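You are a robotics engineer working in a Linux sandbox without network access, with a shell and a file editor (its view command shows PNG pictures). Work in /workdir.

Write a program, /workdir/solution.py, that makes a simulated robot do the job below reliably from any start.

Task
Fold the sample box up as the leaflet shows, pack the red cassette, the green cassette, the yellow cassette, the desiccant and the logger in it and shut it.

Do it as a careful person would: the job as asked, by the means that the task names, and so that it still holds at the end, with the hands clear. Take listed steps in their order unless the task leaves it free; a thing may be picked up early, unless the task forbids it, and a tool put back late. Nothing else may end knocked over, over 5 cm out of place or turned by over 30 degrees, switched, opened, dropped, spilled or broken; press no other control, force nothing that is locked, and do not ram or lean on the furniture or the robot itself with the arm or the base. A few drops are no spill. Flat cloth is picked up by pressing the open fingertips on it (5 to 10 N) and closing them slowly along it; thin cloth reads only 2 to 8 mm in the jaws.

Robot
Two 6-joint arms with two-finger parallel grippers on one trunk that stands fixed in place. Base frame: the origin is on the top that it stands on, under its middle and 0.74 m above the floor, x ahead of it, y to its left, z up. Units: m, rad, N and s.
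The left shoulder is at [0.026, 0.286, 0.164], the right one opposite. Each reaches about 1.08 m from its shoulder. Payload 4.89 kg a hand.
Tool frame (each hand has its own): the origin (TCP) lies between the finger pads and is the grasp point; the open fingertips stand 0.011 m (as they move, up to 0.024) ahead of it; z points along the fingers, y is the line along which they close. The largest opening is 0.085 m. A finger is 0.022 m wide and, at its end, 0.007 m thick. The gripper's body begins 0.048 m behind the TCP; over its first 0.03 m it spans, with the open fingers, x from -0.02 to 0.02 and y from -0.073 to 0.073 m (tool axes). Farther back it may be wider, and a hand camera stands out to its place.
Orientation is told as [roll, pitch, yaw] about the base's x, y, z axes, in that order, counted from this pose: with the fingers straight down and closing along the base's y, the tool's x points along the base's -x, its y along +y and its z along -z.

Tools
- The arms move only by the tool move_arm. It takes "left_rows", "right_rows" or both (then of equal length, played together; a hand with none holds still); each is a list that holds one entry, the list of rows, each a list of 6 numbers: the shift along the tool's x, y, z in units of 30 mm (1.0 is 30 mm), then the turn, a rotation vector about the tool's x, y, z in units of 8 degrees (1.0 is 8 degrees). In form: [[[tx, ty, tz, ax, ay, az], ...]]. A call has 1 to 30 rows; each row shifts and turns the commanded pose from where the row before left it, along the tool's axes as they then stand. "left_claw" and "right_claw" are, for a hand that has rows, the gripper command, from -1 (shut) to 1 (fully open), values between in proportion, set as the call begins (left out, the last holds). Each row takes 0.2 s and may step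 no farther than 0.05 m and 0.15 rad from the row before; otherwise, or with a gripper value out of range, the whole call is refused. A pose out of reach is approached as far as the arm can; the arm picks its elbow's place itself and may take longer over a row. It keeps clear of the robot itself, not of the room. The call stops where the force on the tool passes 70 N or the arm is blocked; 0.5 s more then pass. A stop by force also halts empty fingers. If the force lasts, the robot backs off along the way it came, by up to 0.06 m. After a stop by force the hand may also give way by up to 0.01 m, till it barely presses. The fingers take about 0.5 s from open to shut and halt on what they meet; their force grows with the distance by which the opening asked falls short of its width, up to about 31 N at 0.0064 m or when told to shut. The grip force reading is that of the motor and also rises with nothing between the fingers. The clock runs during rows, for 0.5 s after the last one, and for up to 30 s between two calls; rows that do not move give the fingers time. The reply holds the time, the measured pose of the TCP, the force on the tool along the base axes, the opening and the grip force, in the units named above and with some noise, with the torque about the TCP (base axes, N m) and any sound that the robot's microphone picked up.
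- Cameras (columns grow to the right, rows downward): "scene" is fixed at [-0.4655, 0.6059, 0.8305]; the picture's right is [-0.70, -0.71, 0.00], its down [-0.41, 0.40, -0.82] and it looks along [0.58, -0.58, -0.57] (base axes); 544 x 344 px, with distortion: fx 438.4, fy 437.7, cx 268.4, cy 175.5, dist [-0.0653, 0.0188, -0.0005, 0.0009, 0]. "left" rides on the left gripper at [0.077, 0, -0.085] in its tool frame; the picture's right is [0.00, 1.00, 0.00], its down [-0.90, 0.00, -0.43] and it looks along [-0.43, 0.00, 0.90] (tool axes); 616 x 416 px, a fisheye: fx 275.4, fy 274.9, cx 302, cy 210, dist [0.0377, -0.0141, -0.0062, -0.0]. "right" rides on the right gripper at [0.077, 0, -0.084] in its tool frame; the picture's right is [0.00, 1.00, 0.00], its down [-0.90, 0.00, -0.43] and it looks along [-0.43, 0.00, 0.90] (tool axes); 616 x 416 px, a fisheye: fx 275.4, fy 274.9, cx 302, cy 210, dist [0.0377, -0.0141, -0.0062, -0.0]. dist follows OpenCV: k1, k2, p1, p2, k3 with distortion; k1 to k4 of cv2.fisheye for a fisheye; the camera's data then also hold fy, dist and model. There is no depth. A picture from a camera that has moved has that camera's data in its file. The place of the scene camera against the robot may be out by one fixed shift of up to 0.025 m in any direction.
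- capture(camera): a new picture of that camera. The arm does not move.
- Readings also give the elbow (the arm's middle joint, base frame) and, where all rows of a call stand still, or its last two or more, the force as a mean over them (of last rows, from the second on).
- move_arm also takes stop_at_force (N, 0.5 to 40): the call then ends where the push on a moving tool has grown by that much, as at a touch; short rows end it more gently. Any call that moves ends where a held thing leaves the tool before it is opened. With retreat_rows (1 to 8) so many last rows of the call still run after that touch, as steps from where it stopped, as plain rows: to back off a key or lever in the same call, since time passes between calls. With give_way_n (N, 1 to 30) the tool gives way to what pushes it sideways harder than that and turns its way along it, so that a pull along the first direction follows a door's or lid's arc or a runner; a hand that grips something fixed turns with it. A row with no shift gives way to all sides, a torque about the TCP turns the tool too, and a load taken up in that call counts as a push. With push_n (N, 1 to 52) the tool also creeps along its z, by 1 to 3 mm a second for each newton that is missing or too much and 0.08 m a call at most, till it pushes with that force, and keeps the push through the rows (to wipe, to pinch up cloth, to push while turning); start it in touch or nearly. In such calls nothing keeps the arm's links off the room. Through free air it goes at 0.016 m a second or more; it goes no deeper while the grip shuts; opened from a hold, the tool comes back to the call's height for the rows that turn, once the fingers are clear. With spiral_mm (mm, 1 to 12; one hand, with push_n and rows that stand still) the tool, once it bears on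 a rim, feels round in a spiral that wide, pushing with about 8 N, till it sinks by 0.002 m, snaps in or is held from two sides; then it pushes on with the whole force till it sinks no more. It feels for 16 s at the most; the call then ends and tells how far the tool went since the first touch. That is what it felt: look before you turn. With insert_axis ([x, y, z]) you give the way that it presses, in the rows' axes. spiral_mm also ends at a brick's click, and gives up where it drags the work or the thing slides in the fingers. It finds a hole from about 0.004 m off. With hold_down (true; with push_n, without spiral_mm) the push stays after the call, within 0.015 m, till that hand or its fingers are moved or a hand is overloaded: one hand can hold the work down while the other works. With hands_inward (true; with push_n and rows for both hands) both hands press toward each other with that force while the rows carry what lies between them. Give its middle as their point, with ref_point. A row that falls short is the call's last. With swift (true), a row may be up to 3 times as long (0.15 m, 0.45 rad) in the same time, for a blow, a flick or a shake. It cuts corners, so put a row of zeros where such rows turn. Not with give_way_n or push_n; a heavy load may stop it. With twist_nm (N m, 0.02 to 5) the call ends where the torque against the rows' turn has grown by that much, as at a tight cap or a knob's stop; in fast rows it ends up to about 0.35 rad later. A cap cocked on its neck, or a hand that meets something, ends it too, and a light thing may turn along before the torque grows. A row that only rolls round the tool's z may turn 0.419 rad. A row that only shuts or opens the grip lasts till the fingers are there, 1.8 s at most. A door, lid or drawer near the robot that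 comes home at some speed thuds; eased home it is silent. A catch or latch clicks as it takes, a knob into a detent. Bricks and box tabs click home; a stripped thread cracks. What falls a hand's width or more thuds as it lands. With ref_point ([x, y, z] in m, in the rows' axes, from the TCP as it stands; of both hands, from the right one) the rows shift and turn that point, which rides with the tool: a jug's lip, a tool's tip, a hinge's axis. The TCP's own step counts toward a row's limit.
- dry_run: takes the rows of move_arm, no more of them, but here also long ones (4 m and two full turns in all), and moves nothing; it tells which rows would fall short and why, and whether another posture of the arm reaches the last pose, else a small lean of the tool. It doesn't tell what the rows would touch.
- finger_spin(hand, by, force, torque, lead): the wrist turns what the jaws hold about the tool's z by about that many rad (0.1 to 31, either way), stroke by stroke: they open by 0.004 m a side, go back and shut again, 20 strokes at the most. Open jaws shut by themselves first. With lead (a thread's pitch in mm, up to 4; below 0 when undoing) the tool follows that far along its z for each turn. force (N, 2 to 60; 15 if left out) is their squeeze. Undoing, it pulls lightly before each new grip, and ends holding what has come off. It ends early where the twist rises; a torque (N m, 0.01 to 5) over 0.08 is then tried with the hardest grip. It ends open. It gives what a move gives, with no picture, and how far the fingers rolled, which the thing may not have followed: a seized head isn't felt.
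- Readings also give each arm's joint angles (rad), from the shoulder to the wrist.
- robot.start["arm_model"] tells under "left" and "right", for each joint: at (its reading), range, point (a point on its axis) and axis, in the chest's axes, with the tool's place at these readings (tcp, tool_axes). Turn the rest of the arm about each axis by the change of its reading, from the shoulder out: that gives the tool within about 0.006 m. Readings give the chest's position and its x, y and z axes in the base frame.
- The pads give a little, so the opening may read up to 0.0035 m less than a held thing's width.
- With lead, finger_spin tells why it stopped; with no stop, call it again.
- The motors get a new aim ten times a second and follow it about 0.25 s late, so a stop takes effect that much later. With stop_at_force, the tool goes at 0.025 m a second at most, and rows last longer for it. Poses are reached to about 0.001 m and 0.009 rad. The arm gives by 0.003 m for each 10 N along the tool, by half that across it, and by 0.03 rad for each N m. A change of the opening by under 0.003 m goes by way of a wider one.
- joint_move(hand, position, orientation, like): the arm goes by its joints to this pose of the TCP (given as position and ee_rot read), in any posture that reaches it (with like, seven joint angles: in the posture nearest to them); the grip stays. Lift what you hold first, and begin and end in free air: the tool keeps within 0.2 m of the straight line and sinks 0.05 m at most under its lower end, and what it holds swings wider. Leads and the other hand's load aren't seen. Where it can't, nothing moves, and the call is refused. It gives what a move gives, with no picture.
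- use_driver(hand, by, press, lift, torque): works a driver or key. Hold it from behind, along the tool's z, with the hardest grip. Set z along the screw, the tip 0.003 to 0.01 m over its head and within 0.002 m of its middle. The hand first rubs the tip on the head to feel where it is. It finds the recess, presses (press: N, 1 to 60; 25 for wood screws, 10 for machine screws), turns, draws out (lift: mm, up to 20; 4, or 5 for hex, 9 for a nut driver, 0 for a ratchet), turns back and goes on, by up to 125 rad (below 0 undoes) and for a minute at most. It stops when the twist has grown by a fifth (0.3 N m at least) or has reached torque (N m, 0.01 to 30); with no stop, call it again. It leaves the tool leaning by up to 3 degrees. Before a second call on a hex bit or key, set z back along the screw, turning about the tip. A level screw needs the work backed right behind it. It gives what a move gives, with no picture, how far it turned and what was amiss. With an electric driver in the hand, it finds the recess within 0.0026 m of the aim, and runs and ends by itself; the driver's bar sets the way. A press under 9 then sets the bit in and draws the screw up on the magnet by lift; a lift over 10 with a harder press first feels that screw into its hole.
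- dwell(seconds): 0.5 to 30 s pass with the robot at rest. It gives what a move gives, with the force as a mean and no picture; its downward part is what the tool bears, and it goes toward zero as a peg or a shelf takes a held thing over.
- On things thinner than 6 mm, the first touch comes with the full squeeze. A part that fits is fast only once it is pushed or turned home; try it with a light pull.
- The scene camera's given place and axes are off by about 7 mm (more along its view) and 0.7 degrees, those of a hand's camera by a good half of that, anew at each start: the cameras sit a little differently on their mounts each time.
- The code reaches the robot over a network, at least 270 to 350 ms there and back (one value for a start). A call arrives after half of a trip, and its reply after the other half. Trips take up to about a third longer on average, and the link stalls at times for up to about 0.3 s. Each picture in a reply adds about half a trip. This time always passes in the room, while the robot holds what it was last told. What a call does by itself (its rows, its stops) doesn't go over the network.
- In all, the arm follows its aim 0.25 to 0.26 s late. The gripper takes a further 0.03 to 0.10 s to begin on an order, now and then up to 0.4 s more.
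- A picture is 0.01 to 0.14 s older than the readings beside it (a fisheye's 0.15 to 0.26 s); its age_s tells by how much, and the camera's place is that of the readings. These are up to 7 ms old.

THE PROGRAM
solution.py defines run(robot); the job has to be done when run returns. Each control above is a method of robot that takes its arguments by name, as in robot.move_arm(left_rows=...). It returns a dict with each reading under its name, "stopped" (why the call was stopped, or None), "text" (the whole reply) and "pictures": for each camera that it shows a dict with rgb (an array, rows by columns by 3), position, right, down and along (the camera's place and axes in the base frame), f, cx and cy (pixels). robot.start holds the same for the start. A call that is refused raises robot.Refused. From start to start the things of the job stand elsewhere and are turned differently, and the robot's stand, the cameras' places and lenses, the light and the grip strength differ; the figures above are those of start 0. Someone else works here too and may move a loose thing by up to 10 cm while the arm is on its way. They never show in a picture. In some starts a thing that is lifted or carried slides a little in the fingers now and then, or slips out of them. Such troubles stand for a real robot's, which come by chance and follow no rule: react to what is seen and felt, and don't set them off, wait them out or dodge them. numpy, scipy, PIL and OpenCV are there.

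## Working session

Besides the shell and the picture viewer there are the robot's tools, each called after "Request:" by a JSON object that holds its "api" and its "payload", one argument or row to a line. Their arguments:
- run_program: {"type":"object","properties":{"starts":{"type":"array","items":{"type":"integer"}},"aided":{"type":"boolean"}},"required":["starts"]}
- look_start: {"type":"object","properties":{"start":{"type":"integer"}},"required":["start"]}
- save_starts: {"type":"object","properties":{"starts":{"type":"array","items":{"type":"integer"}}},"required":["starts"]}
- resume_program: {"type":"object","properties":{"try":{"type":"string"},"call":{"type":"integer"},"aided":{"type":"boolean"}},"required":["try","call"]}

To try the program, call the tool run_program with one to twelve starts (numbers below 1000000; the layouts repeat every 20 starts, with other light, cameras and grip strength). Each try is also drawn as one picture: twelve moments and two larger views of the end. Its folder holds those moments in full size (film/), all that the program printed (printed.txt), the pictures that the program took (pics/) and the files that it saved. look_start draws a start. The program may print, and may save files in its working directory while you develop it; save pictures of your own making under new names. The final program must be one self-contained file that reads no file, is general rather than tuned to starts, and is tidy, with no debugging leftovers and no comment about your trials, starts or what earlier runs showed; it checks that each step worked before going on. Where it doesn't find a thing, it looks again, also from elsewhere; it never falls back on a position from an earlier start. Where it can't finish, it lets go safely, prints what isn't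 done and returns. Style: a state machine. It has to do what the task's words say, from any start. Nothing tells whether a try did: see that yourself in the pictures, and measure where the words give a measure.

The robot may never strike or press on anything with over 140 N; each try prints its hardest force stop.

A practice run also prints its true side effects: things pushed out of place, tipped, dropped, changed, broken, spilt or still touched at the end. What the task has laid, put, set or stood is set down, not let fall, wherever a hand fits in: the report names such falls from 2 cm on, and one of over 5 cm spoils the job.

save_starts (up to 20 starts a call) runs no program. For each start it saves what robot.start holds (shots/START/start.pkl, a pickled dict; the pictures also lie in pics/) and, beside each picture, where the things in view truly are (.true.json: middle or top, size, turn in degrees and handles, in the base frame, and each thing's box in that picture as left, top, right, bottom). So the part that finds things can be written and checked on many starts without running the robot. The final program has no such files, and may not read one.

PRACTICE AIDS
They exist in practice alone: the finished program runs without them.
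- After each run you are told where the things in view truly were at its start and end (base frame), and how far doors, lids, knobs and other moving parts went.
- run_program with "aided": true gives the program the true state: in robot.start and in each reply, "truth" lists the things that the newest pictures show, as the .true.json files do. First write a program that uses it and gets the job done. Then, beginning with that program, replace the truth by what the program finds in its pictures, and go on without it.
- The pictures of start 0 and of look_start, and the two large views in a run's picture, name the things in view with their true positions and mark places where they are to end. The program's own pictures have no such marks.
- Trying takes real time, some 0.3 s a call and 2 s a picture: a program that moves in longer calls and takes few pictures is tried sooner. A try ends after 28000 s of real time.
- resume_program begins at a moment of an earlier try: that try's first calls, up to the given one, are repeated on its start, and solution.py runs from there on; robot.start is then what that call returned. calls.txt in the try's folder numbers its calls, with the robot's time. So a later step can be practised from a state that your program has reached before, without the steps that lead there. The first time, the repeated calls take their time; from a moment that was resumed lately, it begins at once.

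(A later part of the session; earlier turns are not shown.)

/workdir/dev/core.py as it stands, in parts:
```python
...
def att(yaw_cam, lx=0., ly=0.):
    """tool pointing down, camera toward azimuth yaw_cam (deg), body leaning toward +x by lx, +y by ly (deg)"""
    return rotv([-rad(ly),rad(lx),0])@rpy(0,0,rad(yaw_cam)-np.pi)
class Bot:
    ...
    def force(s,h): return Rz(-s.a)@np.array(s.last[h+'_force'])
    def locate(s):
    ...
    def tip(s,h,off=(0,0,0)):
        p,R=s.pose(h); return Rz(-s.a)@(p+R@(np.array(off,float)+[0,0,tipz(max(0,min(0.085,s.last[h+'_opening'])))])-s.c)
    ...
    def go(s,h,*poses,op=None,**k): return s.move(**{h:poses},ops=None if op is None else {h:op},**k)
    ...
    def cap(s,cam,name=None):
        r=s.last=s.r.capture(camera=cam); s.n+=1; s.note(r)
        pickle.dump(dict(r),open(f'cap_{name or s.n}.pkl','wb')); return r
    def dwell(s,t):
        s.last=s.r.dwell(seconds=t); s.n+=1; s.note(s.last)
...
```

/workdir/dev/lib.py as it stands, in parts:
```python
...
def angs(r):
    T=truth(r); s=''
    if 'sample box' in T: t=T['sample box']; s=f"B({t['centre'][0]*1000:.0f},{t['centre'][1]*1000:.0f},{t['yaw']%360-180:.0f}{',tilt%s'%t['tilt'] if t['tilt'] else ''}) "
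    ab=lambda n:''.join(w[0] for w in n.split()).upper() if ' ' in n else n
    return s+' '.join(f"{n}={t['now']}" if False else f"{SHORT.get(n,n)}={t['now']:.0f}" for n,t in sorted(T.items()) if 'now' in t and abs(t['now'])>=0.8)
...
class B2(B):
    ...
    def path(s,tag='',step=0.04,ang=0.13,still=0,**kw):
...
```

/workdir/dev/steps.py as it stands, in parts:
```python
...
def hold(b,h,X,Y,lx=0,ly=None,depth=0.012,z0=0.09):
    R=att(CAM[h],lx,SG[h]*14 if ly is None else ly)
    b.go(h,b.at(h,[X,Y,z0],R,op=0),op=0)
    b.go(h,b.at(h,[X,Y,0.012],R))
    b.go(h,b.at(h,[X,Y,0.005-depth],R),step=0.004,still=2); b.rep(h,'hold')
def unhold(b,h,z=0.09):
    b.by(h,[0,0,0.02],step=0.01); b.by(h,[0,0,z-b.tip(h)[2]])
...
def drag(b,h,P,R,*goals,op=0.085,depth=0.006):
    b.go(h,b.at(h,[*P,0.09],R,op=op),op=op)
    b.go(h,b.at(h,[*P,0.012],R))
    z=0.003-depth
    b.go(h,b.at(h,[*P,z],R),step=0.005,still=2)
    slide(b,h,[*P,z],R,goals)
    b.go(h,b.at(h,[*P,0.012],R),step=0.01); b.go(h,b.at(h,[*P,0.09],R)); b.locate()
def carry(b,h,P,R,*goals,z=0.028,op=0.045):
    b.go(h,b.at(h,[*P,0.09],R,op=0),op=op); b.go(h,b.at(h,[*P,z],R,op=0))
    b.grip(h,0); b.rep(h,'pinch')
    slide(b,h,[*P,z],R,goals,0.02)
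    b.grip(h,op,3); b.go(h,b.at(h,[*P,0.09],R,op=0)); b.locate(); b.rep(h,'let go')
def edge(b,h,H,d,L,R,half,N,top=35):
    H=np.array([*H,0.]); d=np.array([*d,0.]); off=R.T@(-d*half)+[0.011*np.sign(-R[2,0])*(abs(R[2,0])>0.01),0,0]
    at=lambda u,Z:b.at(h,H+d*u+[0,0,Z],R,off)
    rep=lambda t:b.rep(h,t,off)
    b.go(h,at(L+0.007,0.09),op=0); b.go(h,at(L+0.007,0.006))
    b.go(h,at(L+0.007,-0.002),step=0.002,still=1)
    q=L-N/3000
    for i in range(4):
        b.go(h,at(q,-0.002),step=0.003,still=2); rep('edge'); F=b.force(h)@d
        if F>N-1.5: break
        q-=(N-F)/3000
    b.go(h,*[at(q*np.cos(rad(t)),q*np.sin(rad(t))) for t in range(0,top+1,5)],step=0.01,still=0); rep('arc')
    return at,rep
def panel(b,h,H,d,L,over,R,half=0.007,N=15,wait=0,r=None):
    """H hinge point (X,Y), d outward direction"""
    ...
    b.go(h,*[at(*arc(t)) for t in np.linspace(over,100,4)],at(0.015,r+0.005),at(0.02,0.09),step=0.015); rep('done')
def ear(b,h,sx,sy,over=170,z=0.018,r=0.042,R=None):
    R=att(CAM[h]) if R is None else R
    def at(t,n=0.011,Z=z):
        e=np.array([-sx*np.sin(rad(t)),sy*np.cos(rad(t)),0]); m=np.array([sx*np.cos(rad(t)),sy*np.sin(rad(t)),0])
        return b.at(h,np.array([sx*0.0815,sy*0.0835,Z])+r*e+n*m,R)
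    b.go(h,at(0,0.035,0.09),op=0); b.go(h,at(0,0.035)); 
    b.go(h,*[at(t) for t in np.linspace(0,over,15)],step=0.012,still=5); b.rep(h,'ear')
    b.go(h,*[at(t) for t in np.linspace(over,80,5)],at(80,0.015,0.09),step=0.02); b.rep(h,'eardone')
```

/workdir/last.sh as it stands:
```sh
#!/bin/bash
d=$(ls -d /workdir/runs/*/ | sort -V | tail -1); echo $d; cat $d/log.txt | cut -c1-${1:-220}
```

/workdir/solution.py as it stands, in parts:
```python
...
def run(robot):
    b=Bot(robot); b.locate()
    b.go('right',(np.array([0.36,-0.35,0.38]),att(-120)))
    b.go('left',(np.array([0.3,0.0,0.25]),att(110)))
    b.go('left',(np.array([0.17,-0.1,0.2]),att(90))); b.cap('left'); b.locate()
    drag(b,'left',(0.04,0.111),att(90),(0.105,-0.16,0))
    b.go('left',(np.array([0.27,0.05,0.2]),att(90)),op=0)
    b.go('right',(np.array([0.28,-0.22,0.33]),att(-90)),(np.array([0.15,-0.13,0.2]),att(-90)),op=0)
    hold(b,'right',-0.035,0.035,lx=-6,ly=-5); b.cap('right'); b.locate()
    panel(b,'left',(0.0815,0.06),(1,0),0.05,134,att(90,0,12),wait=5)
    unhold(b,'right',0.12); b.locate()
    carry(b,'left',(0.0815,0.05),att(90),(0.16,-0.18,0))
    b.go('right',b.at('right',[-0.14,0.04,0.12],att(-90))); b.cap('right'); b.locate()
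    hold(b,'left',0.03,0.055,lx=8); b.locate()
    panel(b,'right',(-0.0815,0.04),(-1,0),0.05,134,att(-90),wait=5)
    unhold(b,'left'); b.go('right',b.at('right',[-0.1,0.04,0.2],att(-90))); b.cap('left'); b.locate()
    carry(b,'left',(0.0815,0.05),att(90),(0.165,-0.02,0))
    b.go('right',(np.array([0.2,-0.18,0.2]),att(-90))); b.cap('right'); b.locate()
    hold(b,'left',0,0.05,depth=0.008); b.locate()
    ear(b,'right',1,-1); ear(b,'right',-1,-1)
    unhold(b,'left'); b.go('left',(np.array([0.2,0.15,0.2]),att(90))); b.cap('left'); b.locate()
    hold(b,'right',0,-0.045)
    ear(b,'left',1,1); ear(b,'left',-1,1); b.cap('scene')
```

Request:
{"api": "run_program", "payload": {
  "starts": [11],
  "aided": true
}}

```text
start 11: the program crashed; ended at 26 s after 15 calls; force stops 0; side effects: none; picture: runs/024_start11/film.png
truly, at the start (base frame, m): sample box middle [0.149, -0.244, 0.002], turned -163.0 degrees; red cassette middle [0.44, 0.359, 0.016], turned -123.0 degrees; sample box inside top [0.149, -0.246, 0.003], turned -163.0 degrees; green cassette middle [0.416, 0.028, 0.016], turned -44.0 degrees; yellow cassette middle [0.335, 0.054, 0.016], turned -41.0 degrees; desiccant middle [0.335, 0.224, 0.015], turned 68.0 degrees; logger middle [0.575, 0.084, 0.01], turned 126.0 degrees; leaflet middle [0.48, -0.339, 0.133], turned -89.0 degrees; salt pot middle [0.459, 0.115, 0.03], turned -79.0 degrees; weighing dish middle [0.579, 0.275, 0.012], turned -95.0 degrees; spare beaker middle [0.518, -0.005, 0.048], turned -93.0 degrees; sample box left back ear middle [0.283, -0.32, 0.002], turned to 0.0 degrees (shut 90.0, open 0.0); sample box left side middle [0.251, -0.213, 0.002], turned to 0.0 degrees (shut 90.0, open 0.0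); sample box left lid wing middle [0.306, -0.428, 0.002], turned to 0.0 degrees (shut 90.0, open 0.0); sample box left front ear middle [0.218, -0.106, 0.002], turned to -0.0 degrees (shut 90.0, open 0.0); sample box back wall middle [0.182, -0.351, 0.002], turned to -0.0 degrees (shut 90.0, open 0.0)
truly, at the end (base frame, m): sample box middle [0.119, -0.176, 0.002], turned -174.0 degrees; red cassette middle [0.44, 0.359, 0.016], turned -123.0 degrees; sample box inside top [0.119, -0.177, 0.003], turned -174.0 degrees; green cassette middle [0.416, 0.028, 0.016], turned -44.0 degrees; yellow cassette middle [0.335, 0.054, 0.016], turned -41.0 degrees; desiccant middle [0.335, 0.224, 0.015], turned 68.0 degrees; logger middle [0.575, 0.084, 0.01], turned 126.0 degrees; sample box right side middle [0.013, -0.188, 0.002], turned to 0.0 degrees (shut 90.0, open 0.0); sample box front wall middle [0.106, -0.065, 0.002], turned to -0.0 degrees (shut 90.0, open 0.0); sample box right front ear middle [0.0, -0.076, 0.002], turned to 0.0 degrees (shut 90.0, open 0.0); sample box wall top middle [0.103, -0.036, 0.002], turned to 0.6 degrees (shut 90.0, open 0.0); sample box inner wall middle [0.1, -0.009, 0.002], turned to -0.0 degrees (shut 90.0, open 0.0); sample box left side middle [0.225, -0.164, 0.002], turned to 0.1 degrees (shut 90.0, open 0.0); sample box back wall middle [0.131, -0.287, 0.002], turned to -0.0 degrees (shut 90.0, open 0.0); sample box right back ear middle [0.025, -0.298, 0.002], turned to 0.0 degrees (shut 90.0, open 0.0); sample box left front ear middle [0.212, -0.052, 0.002], turned to 0.0 degrees (shut 90.0, open 0.0)
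truly, parts that move: sample box left back ear turns from 90 (shut) to 0 (open) degrees: 0 at the start, 0 to 0 on the way, 0 at the end; sample box left side turns from 90 (shut) to 0 (open) degrees: 0 at the start, 0 to 0.1 on the way, 0.1 at the end; sample box left lid wing turns from 90 (shut) to 0 (open) degrees: 0 at the start, 0 to 0 on the way, 0 at the end; sample box left front ear turns from 90 (shut) to 0 (open) degrees: -0 at the start, -0 to -0 on the way, 0 at the end; sample box back wall turns from 90 (shut) to 0 (open) degrees: -0 at the start, -0 to -0 on the way, -0 at the end; sample box lid turns from 90 (shut) to 0 (open) degrees: 0 at the start, 0 to 0 on the way, 0 at the end; sample box inner wall turns from 90 (shut) to 0 (open) degrees: 0 at the start, 0 to 0 on the way, -0 at the end; sample box wall top turns from 90 (shut) to 0 (open) degrees: -0 at the start, -0 to 0.6 on the way, 0.6 at the end
Traceback (most recent call last):
  File "solution.py", line 11, in run
    hold(b,'right',-0.035,0.035,lx=-6,ly=-5); b.cap('right'); b.locate()
    ~~~~^^^^^^^^^^^^^^^^^^^^^^^^^^^^^^^^^^^^
  File "/workdir/dev/steps.py", line 7, in hold
    b.go(h,b.at(h,[X,Y,0.012],R))
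    ~~~~^^^^^^^^^^^^^^^^^^^^^^^^^
  File "/workdir/dev/core.py", line 74, in go
    def go(s,h,*poses,op=None,**k): return s.move(**{h:poses},ops=None if op is None else {h:op},**k)
                                           ~~~~~~^^^^^^^^^^^^^^^^^^^^^^^^^^^^^^^^^^^^^^^^^^^^^^^^^^^^
  File "/workdir/dev/core.py", line 67, in move
    if 'out of reach' in r['text'] and s.strict: s.rep(h,'!!'); raise RuntimeError('reach')
                                                                ^^^^^^^^^^^^^^^^^^^^^^^^^^^
RuntimeError: reach
```

```bash
cd /workdir; ./last.sh
```

```text
/workdir/runs/024_start11/
#8 slid l 41.1 108.9 -0.4 F -0.8 -2.6 8.5 op87.8  | B(119,-176,6) 
#15 !! r -36.7 35.4 15.8 F 0.2 -0.5 -0.3 op0.1 right hand REACH: row 2 (row 2: the arm would meet the robot's body; short by 0.005 m and 0.0 rad) | B(119,-176,6) 
```

```bash
cd /workdir; sed -i "s/hold(b,'right',-0.035,0.035,lx=-6,ly=-5)/hold(b,'right',-0.035,0.045,lx=-6,ly=0)/; s/att(90,0,12),wait=5/att(90,0,14),wait=5/" solution.py
```

```text
(no output)
```

Request:
{"api": "run_program", "payload": {
  "starts": [11],
  "aided": true
}}

```text
start 11: the program crashed; ended at 76 s after 44 calls; force stops 1, the hardest at 70 N; side effects: sample box is still touched; picture: runs/025_start11/film.png
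truly, at the start (base frame, m): sample box middle [0.149, -0.244, 0.002], turned -163.0 degrees; red cassette middle [0.44, 0.359, 0.016], turned -123.0 degrees; sample box inside top [0.149, -0.246, 0.003], turned -163.0 degrees; green cassette middle [0.416, 0.028, 0.016], turned -44.0 degrees; yellow cassette middle [0.335, 0.054, 0.016], turned -41.0 degrees; desiccant middle [0.335, 0.224, 0.015], turned 68.0 degrees; logger middle [0.575, 0.084, 0.01], turned 126.0 degrees; leaflet middle [0.48, -0.339, 0.133], turned -89.0 degrees; salt pot middle [0.459, 0.115, 0.03], turned -79.0 degrees; weighing dish middle [0.579, 0.275, 0.012], turned -95.0 degrees; spare beaker middle [0.518, -0.005, 0.048], turned -93.0 degrees; sample box left back ear middle [0.283, -0.32, 0.002], turned to 0.0 degrees (shut 90.0, open 0.0); sample box left side middle [0.251, -0.213, 0.002], turned to 0.0 degrees (shut 90.0, open 0.0); sample box left lid wing middle [0.306, -0.428, 0.002], turned to 0.0 degrees (shut 90.0, open 0.0); sample box left front ear middle [0.218, -0.106, 0.002], turned to -0.0 degrees (shut 90.0, open 0.0); sample box back wall middle [0.182, -0.351, 0.002], turned to -0.0 degrees (shut 90.0, open 0.0)
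truly, at the end (base frame, m): sample box middle [0.16, -0.179, 0.002], turned 180.0 degrees; red cassette middle [0.44, 0.359, 0.016], turned -123.0 degrees; sample box inside top [0.16, -0.181, 0.003], turned 180.0 degrees; green cassette middle [0.416, 0.028, 0.016], turned -44.0 degrees; yellow cassette middle [0.335, 0.054, 0.016], turned -41.0 degrees; desiccant middle [0.335, 0.224, 0.015], turned 68.0 degrees; logger middle [0.575, 0.084, 0.01], turned 126.0 degrees; sample box right side middle [0.053, -0.178, 0.002], turned to 0.1 degrees (shut 90.0, open 0.0); sample box front wall middle [0.16, -0.067, 0.002], turned to 0.1 degrees (shut 90.0, open 0.0); sample box left front ear middle [0.249, -0.067, 0.026], turned to 0.0 degrees (shut 90.0, open 0.0); sample box left side middle [0.248, -0.179, 0.026], turned to 74.3 degrees (shut 90.0, open 0.0); sample box right front ear middle [0.054, -0.066, 0.002], turned to 0.0 degrees (shut 90.0, open 0.0); sample box wall top middle [0.16, -0.039, 0.002], turned to 0.5 degrees (shut 90.0, open 0.0); sample box inner wall middle [0.16, -0.011, 0.002], turned to -0.0 degrees (shut 90.0, open 0.0); sample box right back ear middle [0.053, -0.29, 0.002], turned to 0.1 degrees (shut 90.0, open 0.0); sample box back wall middle [0.159, -0.291, 0.002], turned to 0.0 degrees (shut 90.0, open 0.0)
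truly, parts that move: sample box left back ear turns from 90 (shut) to 0 (open) degrees: 0 at the start, 0 to 0 on the way, 0 at the end; sample box left side turns from 90 (shut) to 0 (open) degrees: 0 at the start, 0 to 128 on the way, 74.3 at the end; sample box left lid wing turns from 90 (shut) to 0 (open) degrees: 0 at the start, 0 to 0 on the way, 0 at the end; sample box left front ear turns from 90 (shut) to 0 (open) degrees: -0 at the start, -0 to -0 on the way, 0 at the end; sample box back wall turns from 90 (shut) to 0 (open) degrees: -0 at the start, -0 to 0.1 on the way, 0 at the end; sample box lid turns from 90 (shut) to 0 (open) degrees: 0 at the start, 0 to 0 on the way, 0 at the end; sample box inner wall turns from 90 (shut) to 0 (open) degrees: 0 at the start, 0 to 0 on the way, -0 at the end; sample box wall top turns from 90 (shut) to 0 (open) degrees: -0 at the start, -0 to 0.6 on the way, 0.5 at the end
Traceback (most recent call last):
  File "solution.py", line 17, in run
    panel(b,'right',(-0.0815,0.04),(-1,0),0.05,134,att(-90),wait=5)
    ~~~~~^^^^^^^^^^^^^^^^^^^^^^^^^^^^^^^^^^^^^^^^^^^^^^^^^^^^^^^^^^
  File "/workdir/dev/steps.py", line 45, in panel
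    at,rep=edge(b,h,H,d,L,R,half,N)
           ~~~~^^^^^^^^^^^^^^^^^^^^
  File "/workdir/dev/steps.py", line 38, in edge
    b.go(h,at(q,-0.002),step=0.003,still=2); rep('edge'); F=b.force(h)@d
    ~~~~^^^^^^^^^^^^^^^^^^^^^^^^^^^^^^^^^^^
  File "/workdir/dev/core.py", line 74, in go
    def go(s,h,*poses,op=None,**k): return s.move(**{h:poses},ops=None if op is None else {h:op},**k)
                                           ~~~~~~^^^^^^^^^^^^^^^^^^^^^^^^^^^^^^^^^^^^^^^^^^^^^^^^^^^^
  File "/workdir/dev/core.py", line 66, in move
    if r['stopped'] and 'limit' in r['stopped']: s.rep(h,'!!'); raise RuntimeError('force stop')
                                                                ^^^^^^^^^^^^^^^^^^^^^^^^^^^^^^^^
RuntimeError: force stop
```

```bash
cd /workdir; ./last.sh
```

```text
/workdir/runs/025_start11/
#8 slid l 41.1 108.9 -0.4 F -0.8 -2.6 8.5 op87.8  | B(119,-176,6) 
#16 hold r -37.2 46.2 2.2 F -3.9 -5.2 32.3 op0.1  | B(119,-176,6) 
#21 edge l 129.6 60.4 -0.4 F 6.1 2.2 4.8 op0.0  | B(119,-175,6) 
#22 edge l 128.8 60.3 -0.3 F 11.3 0.2 0.9 op0.0  | B(119,-175,6) 
#23 edge l 128.4 60.4 -0.2 F 15.1 -1.0 -0.3 op0.0  | B(119,-175,6) 
#24 arc l 119.5 60.9 25.3 F 12.7 -0.4 2.4 op0.0  | B(118,-175,7) LS=32
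#25 over l 54.3 59.2 34.6 F -1.2 -0.2 9.1 op0.0  | B(118,-175,7) LS=127
#27 done l 101.1 59.8 90.8 F -0.2 0.8 0.5 op0.0  | B(119,-175,6) LS=74
#32 pinch l 82.2 50.7 29.7 F -0.4 -0.5 2.5 op2.9  | B(120,-175,7) LS=90
#33 slid l 81.3 50.6 29.7 F -0.1 0.1 3.1 op3.3  | B(159,-179,0) LS=90
#35 let go l 82.5 48.6 93.3 F -0.4 1.0 -0.5 op44.7  | B(159,-179,0) LS=74
#40 hold l 29.6 54.4 4.7 F -6.3 3.7 31.1 op0.0  | B(160,-179,0) LS=74
#44 !! r -142.3 39.7 -0.2 F 0.6 -1.5 0.7 op0.1 stop 4 (right): the force on the tool passed its limit at 70 N (the readings are from after the stop) | B(160,-179,0) LS=74
```

```bash
cd /workdir; cat > solution.py <<'E'
import sys; sys.path.insert(0,'/workdir/dev')
from steps import *
def run(robot):
    b=Bot(robot); b.op={'left':0.045,'right':0}; b.cap('right'); b.locate()
    hold(b,'left',0.03,0.06,lx=8); b.locate()
    panel(b,'right',(-0.0815,0.055),(-1,0),0.05,134,att(-90,0,-5),wait=5)
    unhold(b,'left'); b.go('right',b.at('right',[-0.1,0.05,0.2],att(-90))); b.cap('left'); b.locate()
    carry(b,'left',(0.0815,0.05),att(90),(0.165,-0.02,0))
    b.go('right',(np.array([0.2,-0.18,0.2]),att(-90))); b.cap('right'); b.locate()
    hold(b,'left',0,0.05,depth=0.008); b.locate()
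    ear(b,'right',1,-1); ear(b,'right',-1,-1)
    unhold(b,'left'); b.go('left',(np.array([0.2,0.15,0.2]),att(90))); b.cap('left'); b.locate()
    hold(b,'right',0,-0.045)
    ear(b,'left',1,1); ear(b,'left',-1,1); b.cap('scene')
E
```

```text
(no output)
```

Request:
{"api": "resume_program", "payload": {
  "try": "025_start11",
  "call": 36,
  "aided": true
}}

```text
start 11: the program ran to its end; ended at 169 s after 54 calls; force stops 0; side effects: sample box is still touched; picture: runs/026_start11/film.png
truly, at the start (base frame, m): sample box middle [0.149, -0.244, 0.002], turned -163.0 degrees; red cassette middle [0.44, 0.359, 0.016], turned -123.0 degrees; sample box inside top [0.149, -0.246, 0.003], turned -163.0 degrees; green cassette middle [0.416, 0.028, 0.016], turned -44.0 degrees; yellow cassette middle [0.335, 0.054, 0.016], turned -41.0 degrees; desiccant middle [0.335, 0.224, 0.015], turned 68.0 degrees; logger middle [0.575, 0.084, 0.01], turned 126.0 degrees; leaflet middle [0.48, -0.339, 0.133], turned -89.0 degrees; salt pot middle [0.459, 0.115, 0.03], turned -79.0 degrees; weighing dish middle [0.579, 0.275, 0.012], turned -95.0 degrees; spare beaker middle [0.518, -0.005, 0.048], turned -93.0 degrees; sample box left back ear middle [0.283, -0.32, 0.002], turned to 0.0 degrees (shut 90.0, open 0.0); sample box left side middle [0.251, -0.213, 0.002], turned to 0.0 degrees (shut 90.0, open 0.0); sample box left lid wing middle [0.306, -0.428, 0.002], turned to 0.0 degrees (shut 90.0, open 0.0); sample box left front ear middle [0.218, -0.106, 0.002], turned to -0.0 degrees (shut 90.0, open 0.0); sample box back wall middle [0.182, -0.351, 0.002], turned to -0.0 degrees (shut 90.0, open 0.0)
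truly, at the end (base frame, m): sample box middle [0.165, -0.017, 0.001], turned -180.0 degrees; red cassette middle [0.44, 0.359, 0.016], turned -123.0 degrees; sample box inside top [0.165, -0.019, 0.003], turned -180.0 degrees; green cassette middle [0.416, 0.028, 0.016], turned -44.0 degrees; yellow cassette middle [0.335, 0.054, 0.016], turned -41.0 degrees; desiccant middle [0.335, 0.224, 0.015], turned 68.0 degrees; logger middle [0.575, 0.084, 0.01], turned 126.0 degrees; sample box back wall middle [0.165, -0.129, 0.002], turned to 0.4 degrees (shut 90.0, open 0.0); sample box left back ear middle [0.23, -0.101, 0.035], turned to 87.5 degrees (shut 90.0, open 0.0); sample box left side middle [0.256, -0.017, 0.025], turned to 66.9 degrees (shut 90.0, open 0.0); sample box right side middle [0.058, -0.017, 0.002], turned to 0.3 degrees (shut 90.0, open 0.0); sample box front wall middle [0.164, 0.095, 0.002], turned to 0.2 degrees (shut 90.0, open 0.0); sample box right back ear middle [0.058, -0.128, 0.002], turned to 0.2 degrees (shut 90.0, open 0.0); sample box wall top middle [0.164, 0.123, 0.002], turned to 0.5 degrees (shut 90.0, open 0.0); sample box right front ear middle [0.058, 0.095, 0.002], turned to 0.2 degrees (shut 90.0, open 0.0); sample box left front ear middle [0.229, 0.068, 0.036], turned to 87.5 degrees (shut 90.0, open 0.0)
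truly, parts that move: sample box left back ear turns from 90 (shut) to 0 (open) degrees: 0 at the start, 0 to 161.7 on the way, 87.5 at the end; sample box left side turns from 90 (shut) to 0 (open) degrees: 0 at the start, 0 to 128 on the way, 66.9 at the end; sample box left lid wing turns from 90 (shut) to 0 (open) degrees: 0 at the start, 0 to 0.1 on the way, 0.1 at the end; sample box left front ear turns from 90 (shut) to 0 (open) degrees: -0 at the start, -0 to 161.7 on the way, 87.5 at the end; sample box back wall turns from 90 (shut) to 0 (open) degrees: -0 at the start, -0.1 to 0.4 on the way, 0.4 at the end; sample box lid turns from 90 (shut) to 0 (open) degrees: 0 at the start, -0.1 to 0 on the way, -0.1 at the end; sample box inner wall turns from 90 (shut) to 0 (open) degrees: 0 at the start, 0 to 0 on the way, -0 at the end; sample box wall top turns from 90 (shut) to 0 (open) degrees: -0 at the start, -0 to 0.6 on the way, 0.5 at the end
```

```bash
cd /workdir; ./last.sh
```

```text
/workdir/runs/026_start11/
#4 hold l 29.7 60.5 4.6 F -5.6 6.2 32.2 op0.0  | B(160,-179,0) LS=74
#8 edge r -129.2 55.8 -0.5 F -4.4 -0.0 7.2 op0.1  | B(160,-180,0) LS=74
#9 edge r -126.5 55.6 0.7 F -5.2 -0.1 10.2 op0.1  | B(160,-180,0) LS=74
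#10 edge r -123.7 55.9 1.8 F -7.3 -0.7 15.9 op0.1  | B(160,-180,0) LS=74
#11 edge r -120.7 56.1 2.0 F -7.5 0.3 15.6 op0.1  | B(160,-180,0) LS=74
#12 arc r -110.2 55.7 18.9 F 0.6 -0.4 0.6 op0.1  | B(160,-180,0) LS=74
#13 over r -56.9 55.4 31.3 F -5.5 0.9 5.6 op0.1  | B(160,-180,0) LS=74
#15 done r -103.6 54.8 90.4 F 0.4 0.8 0.0 op0.1  | B(160,-180,0) LS=74
#22 pinch l 81.7 49.0 26.3 F 0.4 0.1 0.9 op2.6  | B(161,-180,0) LS=90
#23 slid l 80.6 51.6 26.7 F 0.6 -0.8 0.0 op2.6  | B(164,-17,0) LS=90
#25 let go l 81.8 48.0 90.8 F 0.5 0.4 0.4 op44.9  | B(163,-17,0) LS=74
#30 hold l -1.3 50.8 4.6 F -3.7 3.4 23.0 op0.4  | B(164,-18,0) LS=74
#33 ear r 62.3 -45.0 16.6 F -0.4 -0.3 0.0 op0.1  | B(164,-18,0) LBE=162 LS=67
#34 eardone r 41.5 -105.3 89.1 F 0.1 0.5 -0.4 op0.1  | B(164,-18,0) LBE=88 LS=66
#37 ear r -63.7 -45.1 18.5 F -0.6 0.6 0.0 op0.1  | B(164,-18,0) LS=66
#38 eardone r -42.9 -106.5 89.6 F 0.7 -0.3 0.5 op0.1  | B(164,-18,0) LS=66
#45 hold r -2.5 -45.6 4.2 F -8.7 -4.9 37.7 op0.1  | B(164,-17,0) LBE=88 LS=66
#48 ear l 63.1 44.9 17.9 F -0.6 0.3 -0.1 op0.4  | B(164,-17,0) LBE=88 LFE=162 LS=67
#49 eardone l 42.4 106.1 89.3 F -0.6 0.1 0.1 op0.4  | B(164,-17,0) LBE=88 LFE=88 LS=67
#52 ear l -64.3 44.3 17.3 F -0.5 -0.5 0.0 op0.4  | B(165,-17,0) LBE=88 LFE=88 LS=67
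#53 eardone l -42.9 106.4 90.2 F 0.0 0.0 0.3 op0.4  | B(165,-17,0) LBE=88 LFE=88 LS=67
```

```bash
cd /workdir; cat > solution.py <<'E'
import sys; sys.path.insert(0,'/workdir/dev')
from steps import *
def run(robot):
    b=Bot(robot); b.op={'left':0,'right':0}; h='right'; b.cap('left'); b.locate(); b.strict=False
    X0=0.0815; Y=0.055; L=0.05
    for name,az,lx,ly,op,off in (('back',-90,0,0,0,(0,0.007,0)),('back out3',-90,-3,0,0,(0,0.007,0)),('back in3',-90,3,0,0,(0,0.007,0)),('narrow',-180,0,0,0,(0.011,0,0)),('narrow ly',-180,0,-4,0,(0.011,0,0)),('narrow out2',-180,-2,0,0,(0.011,0,0))):
        R=att(az,lx,ly); off=np.array(off); off=off*np.sign((R@off)[0])
        low=0.014*np.sin(rad(max(0,-lx))) if az==-90 else 0.022*np.sin(rad(max(0,-lx)))
        low+=0.01*np.sin(rad(abs(ly)))
        at=lambda u,z:b.at(h,[-X0-u,Y,z+low],R,off,op)
        b.go(h,at(L+0.008,0.05),op=op); b.go(h,at(L+0.008,0.006)); b.go(h,at(L+0.006,-0.002),step=0.002,still=1); b.cap('right'); b.locate()
        out=[]
        try:
          for q in (0.002,0.004,0.006,0.008):
            b.go(h,at(L-q,-0.002),step=0.002,still=2); t=b.tip(h,off); f=b.force(h); out.append(f'[{-t[0]*1000:.1f} {(t[2]-low)*1000:.1f} F {-f[0]:.1f} {f[2]:.1f}]')
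          b.go(h,at(L-q,0.010),step=0.003,still=2); f=b.force(h)
          log(name,*out,'lift',f.round(1),angs(b.last))
        except RuntimeError: log(name,'stop',*out); return
        b.go(h,at(L+0.008,0.010))
E
```

```text
(no output)
```

Request:
{"api": "resume_program", "payload": {
  "try": "026_start11",
  "call": 40,
  "aided": true
}}

```text
start 11: the program ran to its end; ended at 159 s after 61 calls; force stops 0; side effects: sample box is still touched; picture: runs/027_start11/film.png
truly, at the start (base frame, m): sample box middle [0.149, -0.244, 0.002], turned -163.0 degrees; red cassette middle [0.44, 0.359, 0.016], turned -123.0 degrees; sample box inside top [0.149, -0.246, 0.003], turned -163.0 degrees; green cassette middle [0.416, 0.028, 0.016], turned -44.0 degrees; yellow cassette middle [0.335, 0.054, 0.016], turned -41.0 degrees; desiccant middle [0.335, 0.224, 0.015], turned 68.0 degrees; logger middle [0.575, 0.084, 0.01], turned 126.0 degrees; leaflet middle [0.48, -0.339, 0.133], turned -89.0 degrees; salt pot middle [0.459, 0.115, 0.03], turned -79.0 degrees; weighing dish middle [0.579, 0.275, 0.012], turned -95.0 degrees; spare beaker middle [0.518, -0.005, 0.048], turned -93.0 degrees; sample box left back ear middle [0.283, -0.32, 0.002], turned to 0.0 degrees (shut 90.0, open 0.0); sample box left side middle [0.251, -0.213, 0.002], turned to 0.0 degrees (shut 90.0, open 0.0); sample box left lid wing middle [0.306, -0.428, 0.002], turned to 0.0 degrees (shut 90.0, open 0.0); sample box left front ear middle [0.218, -0.106, 0.002], turned to -0.0 degrees (shut 90.0, open 0.0); sample box back wall middle [0.182, -0.351, 0.002], turned to -0.0 degrees (shut 90.0, open 0.0)
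truly, at the end (base frame, m): sample box middle [0.168, -0.182, 0.002], turned -179.0 degrees; sample box inside top [0.168, -0.183, 0.003], turned -179.0 degrees; green cassette middle [0.416, 0.028, 0.016], turned -44.0 degrees; yellow cassette middle [0.335, 0.054, 0.016], turned -41.0 degrees; desiccant middle [0.335, 0.224, 0.015], turned 68.0 degrees; logger middle [0.575, 0.084, 0.01], turned 126.0 degrees; sample box front wall middle [0.165, -0.07, 0.002], turned to 0.1 degrees (shut 90.0, open 0.0); sample box left front ear middle [0.253, -0.067, 0.026], turned to 0.0 degrees (shut 90.0, open 0.0); sample box right front ear middle [0.058, -0.072, 0.002], turned to 0.1 degrees (shut 90.0, open 0.0); sample box right side middle [0.061, -0.184, 0.002], turned to -0.0 degrees (shut 90.0, open 0.0); sample box wall top middle [0.164, -0.042, 0.002], turned to 0.5 degrees (shut 90.0, open 0.0); sample box left side middle [0.256, -0.18, 0.026], turned to 74.2 degrees (shut 90.0, open 0.0); sample box inner wall middle [0.163, -0.014, 0.002], turned to -0.0 degrees (shut 90.0, open 0.0); sample box right back ear middle [0.064, -0.296, 0.002], turned to 0.1 degrees (shut 90.0, open 0.0); sample box back wall middle [0.17, -0.293, 0.002], turned to 0.0 degrees (shut 90.0, open 0.0); sample box left back ear middle [0.259, -0.291, 0.026], turned to 0.0 degrees (shut 90.0, open 0.0)
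truly, parts that move: sample box left back ear turns from 90 (shut) to 0 (open) degrees: 0 at the start, 0 to 0 on the way, 0 at the end; sample box left side turns from 90 (shut) to 0 (open) degrees: 0 at the start, 0 to 74.4 on the way, 74.2 at the end; sample box left lid wing turns from 90 (shut) to 0 (open) degrees: 0 at the start, 0 to 0 on the way, 0 at the end; sample box left front ear turns from 90 (shut) to 0 (open) degrees: -0 at the start, -0 to -0 on the way, 0 at the end; sample box back wall turns from 90 (shut) to 0 (open) degrees: -0 at the start, -0 to -0 on the way, 0 at the end; sample box right side turns from 90 (shut) to 0 (open) degrees: 0.1 at the start, -0.1 to 11.1 on the way, -0 at the end; sample box front wall turns from 90 (shut) to 0 (open) degrees: 0.1 at the start, 0.1 to 0.1 on the way, 0.1 at the end; sample box right front ear turns from 90 (shut) to 0 (open) degrees: 0 at the start, 0 to 0.1 on the way, 0.1 at the end
```

```bash
cd /workdir; ./last.sh; head -3 runs/026_start11/calls.txt; tail -2 runs/026_start11/calls.txt
```

```text
/workdir/runs/027_start11/
back [131.8 -0.4 F 4.4 6.9] [130.3 -0.4 F 5.8 7.6] [129.4 -0.3 F 9.0 7.5] [128.8 -0.4 F 13.8 8.9] lift [-6.6 -0.6 -2.1] B(162,-180,0) LS=74 RS=10
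back out3 [130.9 -0.7 F 2.6 3.1] [130.2 -0.3 F 5.0 2.9] [129.8 -0.5 F 10.0 7.3] [129.1 -0.8 F 13.6 7.7] lift [-10.1  -1.3  -2.1] B(162,-181,0) LS=74 RS=11
back in3 [131.4 -0.6 F 4.3 7.5] [130.4 -0.5 F 5.1 7.9] [130.0 -0.7 F 10.6 8.5] [129.1 -0.5 F 16.9 8.9] lift [-13.1  -0.3  -1.6] B(163,-181,0) LS=74 RS=11
narrow [132.0 -0.5 F 3.9 8.2] [131.9 -0.5 F 10.7 9.6] [131.8 -0.5 F 18.5 13.8] [131.1 -0.5 F 22.3 13.7] lift [-16.   -1.9  -0.4] B(166,-181,1) LS=74 RS=9
narrow ly [131.3 -1.0 F 4.0 7.4] [131.2 -1.0 F 10.2 7.8] [131.1 -1.0 F 17.8 6.9] [131.3 -0.8 F 21.9 9.6] lift [-16.1  -0.1  -1.4] B(167,-181,1) LS=74 RS=11
narrow out2 [132.1 -0.4 F 4.0 10.7] [131.3 -0.6 F 10.0 7.8] [131.3 -0.7 F 15.9 8.6] [131.1 -0.8 F 21.8 8.3] lift [-16.3  -2.4  -0.1] B(168,-182,1) LS=74 RS=9
1 2.5 s move_arm
2 5.3 s move_arm
3 7.2 s move_arm
89 168.3 s move_arm
90 168.6 s capture
```

```bash
cd /workdir; python3 - <<'E'
s=open('/workdir/dev/steps.py').read()
a=s.index("def edge("); e=s.index("def ear(")
s=s[:a]+'''def corner(R,d):
    """fingertip point (tool axes) that leads when the hand moves along -d"""
    ex=R.T@(-d); dn=R.T@[0,0,-1.]
    sg=lambda v:np.clip(v/0.05,-1,1)
    return np.array([0.011*sg(ex[0]+0*dn[0]) if abs(ex[0])>0.05 else 0.011*sg(dn[0]),0.007*sg(ex[1]) if abs(ex[1])>0.05 else 0.007*sg(dn[1]),0])
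def edge(b,h,H,d,L,R,N,top=35):
    H=np.array([*H,0.]); d=np.array([*d,0.])
    at=lambda u,Z,R=R:b.at(h,H+d*u+[0,0,Z],R,corner(R,d))
    rep=lambda t:b.rep(h,t,corner(Rz(-b.a)@b.cmd[h][1],d))
    b.go(h,at(L+0.007,0.09),op=0); b.go(h,at(L+0.007,0.006))
    b.go(h,at(L+0.007,-0.002),step=0.002,still=1)
    q=L-N/3500
    for i in range(4):
        b.go(h,at(q,-0.002),step=0.003,still=2); rep('edge'); F=b.force(h)@d
        if F>N-2: break
        q-=(N-F)/3500
    b.go(h,*[at(q*np.cos(rad(t)),q*np.sin(rad(t))) for t in range(0,top+1,5)],step=0.01,still=0); rep('arc')
    return at,rep
def panel(b,h,H,d,L,over,az,lx=0,ly=0,az2=None,N=15,wait=0,r=None):
    """H hinge point (X,Y), d outward direction"""
    at,rep=edge(b,h,H,d,L,att(az,lx,ly),N)
    az2=az if az2 is None else az2
    r=r or L-0.011
    arc=lambda t:at(r*np.cos(rad(t))+0.0015*np.sin(rad(t)),0.0015+r*np.sin(rad(t))-0.0015*np.cos(rad(t)),att(np.interp(t,[40,100],[az,az2]),lx,ly))
    b.go(h,*[arc(t) for t in np.linspace(45,over,int((over-45)/10)+2)],step=0.01,still=2); rep('over')
    if wait: b.dwell(wait)
    R=att(az2,lx,ly)
    b.go(h,*[arc(t) for t in np.linspace(over,100,4)],at(0.015,r+0.005,R),at(0.02,0.09,R),step=0.015); rep('done')
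'''+s[e:]
open('/workdir/dev/steps.py','w').write(s)
E
cat > solution.py <<'E'
import sys; sys.path.insert(0,'/workdir/dev')
from steps import *
def run(robot):
    b=Bot(robot); b.locate()
    b.go('right',(np.array([0.36,-0.35,0.38]),att(-120)))
    b.go('left',(np.array([0.3,0.0,0.25]),att(110)))
    b.go('left',(np.array([0.17,-0.1,0.2]),att(90))); b.cap('left'); b.locate()
    drag(b,'left',(0.04,0.111),att(90),(0.105,-0.16,0))
    b.go('left',(np.array([0.27,0.0,0.2]),att(150)),op=0)
    b.go('right',(np.array([0.28,-0.22,0.33]),att(-90)),(np.array([0.15,-0.13,0.2]),att(-90)),op=0)
    hold(b,'right',-0.035,0.045,lx=-6,ly=0); b.cap('right'); b.locate()
    panel(b,'left',(0.0815,0.055),(1,0),0.05,134,180,0,14,90,wait=5)
    unhold(b,'right',0.12); b.locate()
    carry(b,'left',(0.0815,0.05),att(90),(0.16,-0.18,0))
    b.go('right',b.at('right',[-0.14,0.05,0.12],att(-180))); b.cap('left'); b.locate()
    hold(b,'left',0.03,0.06,lx=8); b.locate()
    panel(b,'right',(-0.0815,0.055),(-1,0),0.05,134,-180,0,-4,wait=5)
    unhold(b,'left'); b.go('right',b.at('right',[-0.1,0.05,0.2],att(-90))); b.cap('left'); b.locate()
    carry(b,'left',(0.0815,0.05),att(90),(0.165,-0.02,0))
    b.go('right',(np.array([0.2,-0.18,0.2]),att(-90))); b.cap('right'); b.locate()
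    hold(b,'left',0,0.05,depth=0.008); b.locate()
    ear(b,'right',1,-1); ear(b,'right',-1,-1)
    unhold(b,'left'); b.go('left',(np.array([0.2,0.15,0.2]),att(90))); b.cap('left'); b.locate()
    hold(b,'right',0,-0.045)
    ear(b,'left',1,1); ear(b,'left',-1,1); b.cap('scene')
    b.go('left',b.at('left',[0,0.2,0.12],att(90))); b.cap('left'); b.rep('left')
E
```

```text
(no output)
```

Request:
{"api": "run_program", "payload": {
  "starts": [11],
  "aided": true
}}

```text
start 11: the program crashed; ended at 126 s after 68 calls; force stops 0; side effects: sample box is still touched; sample box right back ear is still touched; picture: runs/028_start11/film.png
truly, at the start (base frame, m): sample box middle [0.149, -0.244, 0.002], turned -163.0 degrees; red cassette middle [0.44, 0.359, 0.016], turned -123.0 degrees; sample box inside top [0.149, -0.246, 0.003], turned -163.0 degrees; green cassette middle [0.416, 0.028, 0.016], turned -44.0 degrees; yellow cassette middle [0.335, 0.054, 0.016], turned -41.0 degrees; desiccant middle [0.335, 0.224, 0.015], turned 68.0 degrees; logger middle [0.575, 0.084, 0.01], turned 126.0 degrees; leaflet middle [0.48, -0.339, 0.133], turned -89.0 degrees; salt pot middle [0.459, 0.115, 0.03], turned -79.0 degrees; weighing dish middle [0.579, 0.275, 0.012], turned -95.0 degrees; spare beaker middle [0.518, -0.005, 0.048], turned -93.0 degrees; sample box left back ear middle [0.283, -0.32, 0.002], turned to 0.0 degrees (shut 90.0, open 0.0); sample box left side middle [0.251, -0.213, 0.002], turned to 0.0 degrees (shut 90.0, open 0.0); sample box left lid wing middle [0.306, -0.428, 0.002], turned to 0.0 degrees (shut 90.0, open 0.0); sample box left front ear middle [0.218, -0.106, 0.002], turned to -0.0 degrees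 (shut 90.0, open 0.0); sample box back wall middle [0.182, -0.351, 0.002], turned to -0.0 degrees (shut 90.0, open 0.0)
truly, at the end (base frame, m): sample box middle [0.135, -0.174, 0.002], turned -173.0 degrees; sample box inside top [0.135, -0.176, 0.003], turned -173.0 degrees; green cassette middle [0.416, 0.028, 0.016], turned -44.0 degrees; yellow cassette middle [0.335, 0.054, 0.016], turned -41.0 degrees; logger middle [0.575, 0.084, 0.01], turned 126.0 degrees; sample box left back ear middle [0.254, -0.271, 0.007], turned to 0.0 degrees (shut 90.0, open 0.0); sample box front wall middle [0.121, -0.063, 0.002], turned to 0.7 degrees (shut 90.0, open 0.0); sample box wall top middle [0.117, -0.035, 0.002], turned to 0.5 degrees (shut 90.0, open 0.0); sample box right side middle [0.046, -0.185, 0.025], turned to 72.0 degrees (shut 90.0, open 0.0); sample box left lid wing middle [0.258, -0.382, 0.002], turned to 0.0 degrees (shut 90.0, open 0.0); sample box right front ear middle [0.033, -0.074, 0.026], turned to 1.6 degrees (shut 90.0, open 0.0); sample box back wall middle [0.149, -0.285, 0.002], turned to 0.0 degrees (shut 90.0, open 0.0); sample box inner wall middle [0.113, -0.007, 0.003], turned to -0.0 degrees (shut 90.0, open 0.0); sample box left side middle [0.24, -0.161, 0.007], turned to 12.6 degrees (shut 90.0, open 0.0); sample box left front ear middle [0.226, -0.049, 0.007], turned to 0.0 degrees (shut 90.0, open 0.0); sample box lid middle [0.162, -0.391, 0.002], turned to -0.0 degrees (shut 90.0, open 0.0)
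truly, parts that move: sample box left back ear turns from 90 (shut) to 0 (open) degrees: 0 at the start, 0 to 0 on the way, 0 at the end; sample box left side turns from 90 (shut) to 0 (open) degrees: 0 at the start, 0 to 35.1 on the way, 12.6 at the end; sample box left lid wing turns from 90 (shut) to 0 (open) degrees: 0 at the start, 0 to 0 on the way, 0 at the end; sample box left front ear turns from 90 (shut) to 0 (open) degrees: -0 at the start, -0 to -0 on the way, 0 at the end; sample box back wall turns from 90 (shut) to 0 (open) degrees: -0 at the start, -0.1 to 0.1 on the way, 0 at the end; sample box lid turns from 90 (shut) to 0 (open) degrees: 0 at the start, 0 to 0 on the way, -0 at the end; sample box inner wall turns from 90 (shut) to 0 (open) degrees: 0 at the start, 0 to 0 on the way, -0 at the end; sample box wall top turns from 90 (shut) to 0 (open) degrees: -0 at the start, -0 to 0.6 on the way, 0.5 at the end
Traceback (most recent call last):
  File "solution.py", line 22, in run
    ear(b,'right',1,-1); ear(b,'right',-1,-1)
    ~~~^^^^^^^^^^^^^^^^
  File "/workdir/dev/steps.py", line 64, in ear
    b.go(h,*[at(t) for t in np.linspace(0,over,15)],step=0.012,still=5); b.rep(h,'ear')
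    ~~~~^^^^^^^^^^^^^^^^^^^^^^^^^^^^^^^^^^^^^^^^^^^^^^^^^^^^^^^^^^^^^^^
  File "/workdir/dev/core.py", line 74, in go
    def go(s,h,*poses,op=None,**k): return s.move(**{h:poses},ops=None if op is None else {h:op},**k)
                                           ~~~~~~^^^^^^^^^^^^^^^^^^^^^^^^^^^^^^^^^^^^^^^^^^^^^^^^^^^^
  File "/workdir/dev/core.py", line 67, in move
    if 'out of reach' in r['text'] and s.strict: s.rep(h,'!!'); raise RuntimeError('reach')
                                                                ^^^^^^^^^^^^^^^^^^^^^^^^^^^
RuntimeError: reach
```

```bash
cd /workdir; ./last.sh
```

```text
/workdir/runs/028_start11/
#8 slid l 41.1 108.9 -0.4 F -0.8 -2.6 8.5 op87.8  | B(119,-176,6) 
#16 hold r -37.3 45.5 2.3 F -4.2 -5.3 31.5 op0.0  | B(119,-176,6) 
#21 edge l 130.9 55.3 -1.1 F 8.2 2.4 1.7 op0.0  | B(119,-175,6) 
#22 edge l 131.0 55.2 -0.4 F 12.8 0.1 -0.6 op0.0  | B(119,-175,6) LS=1
#23 edge l 130.9 55.3 -0.4 F 13.0 1.6 0.6 op0.0  | B(118,-175,6) LS=1
#24 edge l 130.7 55.3 -0.3 F 15.5 0.6 -1.1 op0.0  | B(118,-175,6) LS=1
#25 arc l 121.4 55.3 27.6 F 14.3 3.3 5.4 op0.0  | B(118,-175,6) LS=35
#26 over l 55.8 54.9 29.9 F -1.0 0.5 0.7 op0.0  | B(118,-173,8) FW=1 LS=13
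#28 done l 102.5 54.8 91.0 F -0.3 0.0 0.7 op0.0  | B(118,-173,8) FW=1 LS=13
#33 pinch l 83.5 49.9 27.7 F -0.2 -0.7 0.2 op0.0  | B(118,-174,8) FW=1 LS=13
#34 slid l 81.1 50.8 27.9 F 1.1 -0.5 -0.5 op0.0  | B(118,-174,8) FW=1 LS=13
#36 let go l 129.1 26.9 92.4 F 0.4 0.5 0.3 op44.9  | B(118,-174,8) FW=1 LS=13
#41 hold l 30.5 59.3 4.5 F -2.6 6.9 30.1 op0.0  | B(118,-174,8) FW=1 LS=13
#45 edge r -131.3 55.3 -0.6 F -4.5 0.3 3.5 op0.0  | B(118,-174,8) FW=1 LS=13
#46 edge r -130.7 55.6 -0.8 F -13.4 -1.2 7.8 op0.0  | B(118,-174,8) FW=1 LS=13
#47 arc r -122.6 54.8 24.2 F -12.4 -1.9 1.7 op0.0  | B(120,-174,8) LS=13 RS=29
#48 over r -58.5 55.4 31.4 F -2.6 -0.5 1.5 op0.0  | B(122,-174,8) LS=13 RBE=-6 RFE=-5 RS=123
#50 done r -103.5 55.5 89.5 F -0.6 0.4 0.7 op0.0  | B(122,-174,8) LS=13 RFE=7 RS=85
#57 pinch l 81.6 48.6 28.2 F 0.4 -0.2 -0.5 op0.1  | B(133,-174,7) LS=13 RFE=2 RS=74
#58 slid l 81.5 49.7 27.9 F -0.2 0.6 0.7 op0.1  | B(133,-174,7) LS=13 RBE=-5 RFE=2 RS=74
#60 let go l 137.2 187.4 92.3 F 0.4 1.1 0.5 op45.7  | B(134,-174,7) LS=13 RBE=-5 RFE=2 RS=74
#65 hold l -0.8 48.6 4.6 F -4.0 5.1 19.4 op0.1  | B(134,-174,7) LS=13 RBE=-5 RFE=2 RS=72
#68 !! r 103.4 -125.4 19.1 F -0.1 0.7 0.2 op0.0 right hand REACH: row 2 (row 2: the arm would meet the robot's body; short by 0.011 m and 0.0 rad) | B(135,-174,7) LS=13 RFE=2 RS=72
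```

```bash
cd /workdir; python3 - <<'E'
s=open('/workdir/dev/steps.py').read()
a=s.index("def panel("); e=s.index("def ear(")
s=s[:a]+'''def panel(b,h,H,d,L,over,az,lx=0,ly=0,az2=None,N=15,wait=0,r=None):
    """H hinge point (X,Y), d outward direction"""
    at,rep=edge(b,h,H,d,L,att(az,lx,ly),N,top=40)
    R=att(az if az2 is None else az2,lx,ly)
    r=r or L-0.011
    b.go(h,at(L+0.008,0.028),at(L+0.008,0.015,R),at(L+0.008,0.0025,R),step=0.015,still=1); rep('rel')
    arc=lambda t:at(r*np.cos(rad(t))+0.0015*np.sin(rad(t)),0.0015+r*np.sin(rad(t))-0.0015*np.cos(rad(t)),R)
    b.go(h,at(L-0.003,0.0025,R),*[arc(t) for t in np.linspace(25,over,int((over-25)/10)+2)],step=0.01,still=2); rep('over')
    if wait: b.dwell(wait)
    b.go(h,*[arc(t) for t in np.linspace(over,100,4)],at(0.015,r+0.005,R),at(0.02,0.09,R),step=0.015); rep('done')
'''+s[e:]
open('/workdir/dev/steps.py','w').write(s)
E
sed -i "s/134,180,0,14,90,wait=5/134,180,0,10,90,wait=5/" solution.py
```

```text
(no output)
```

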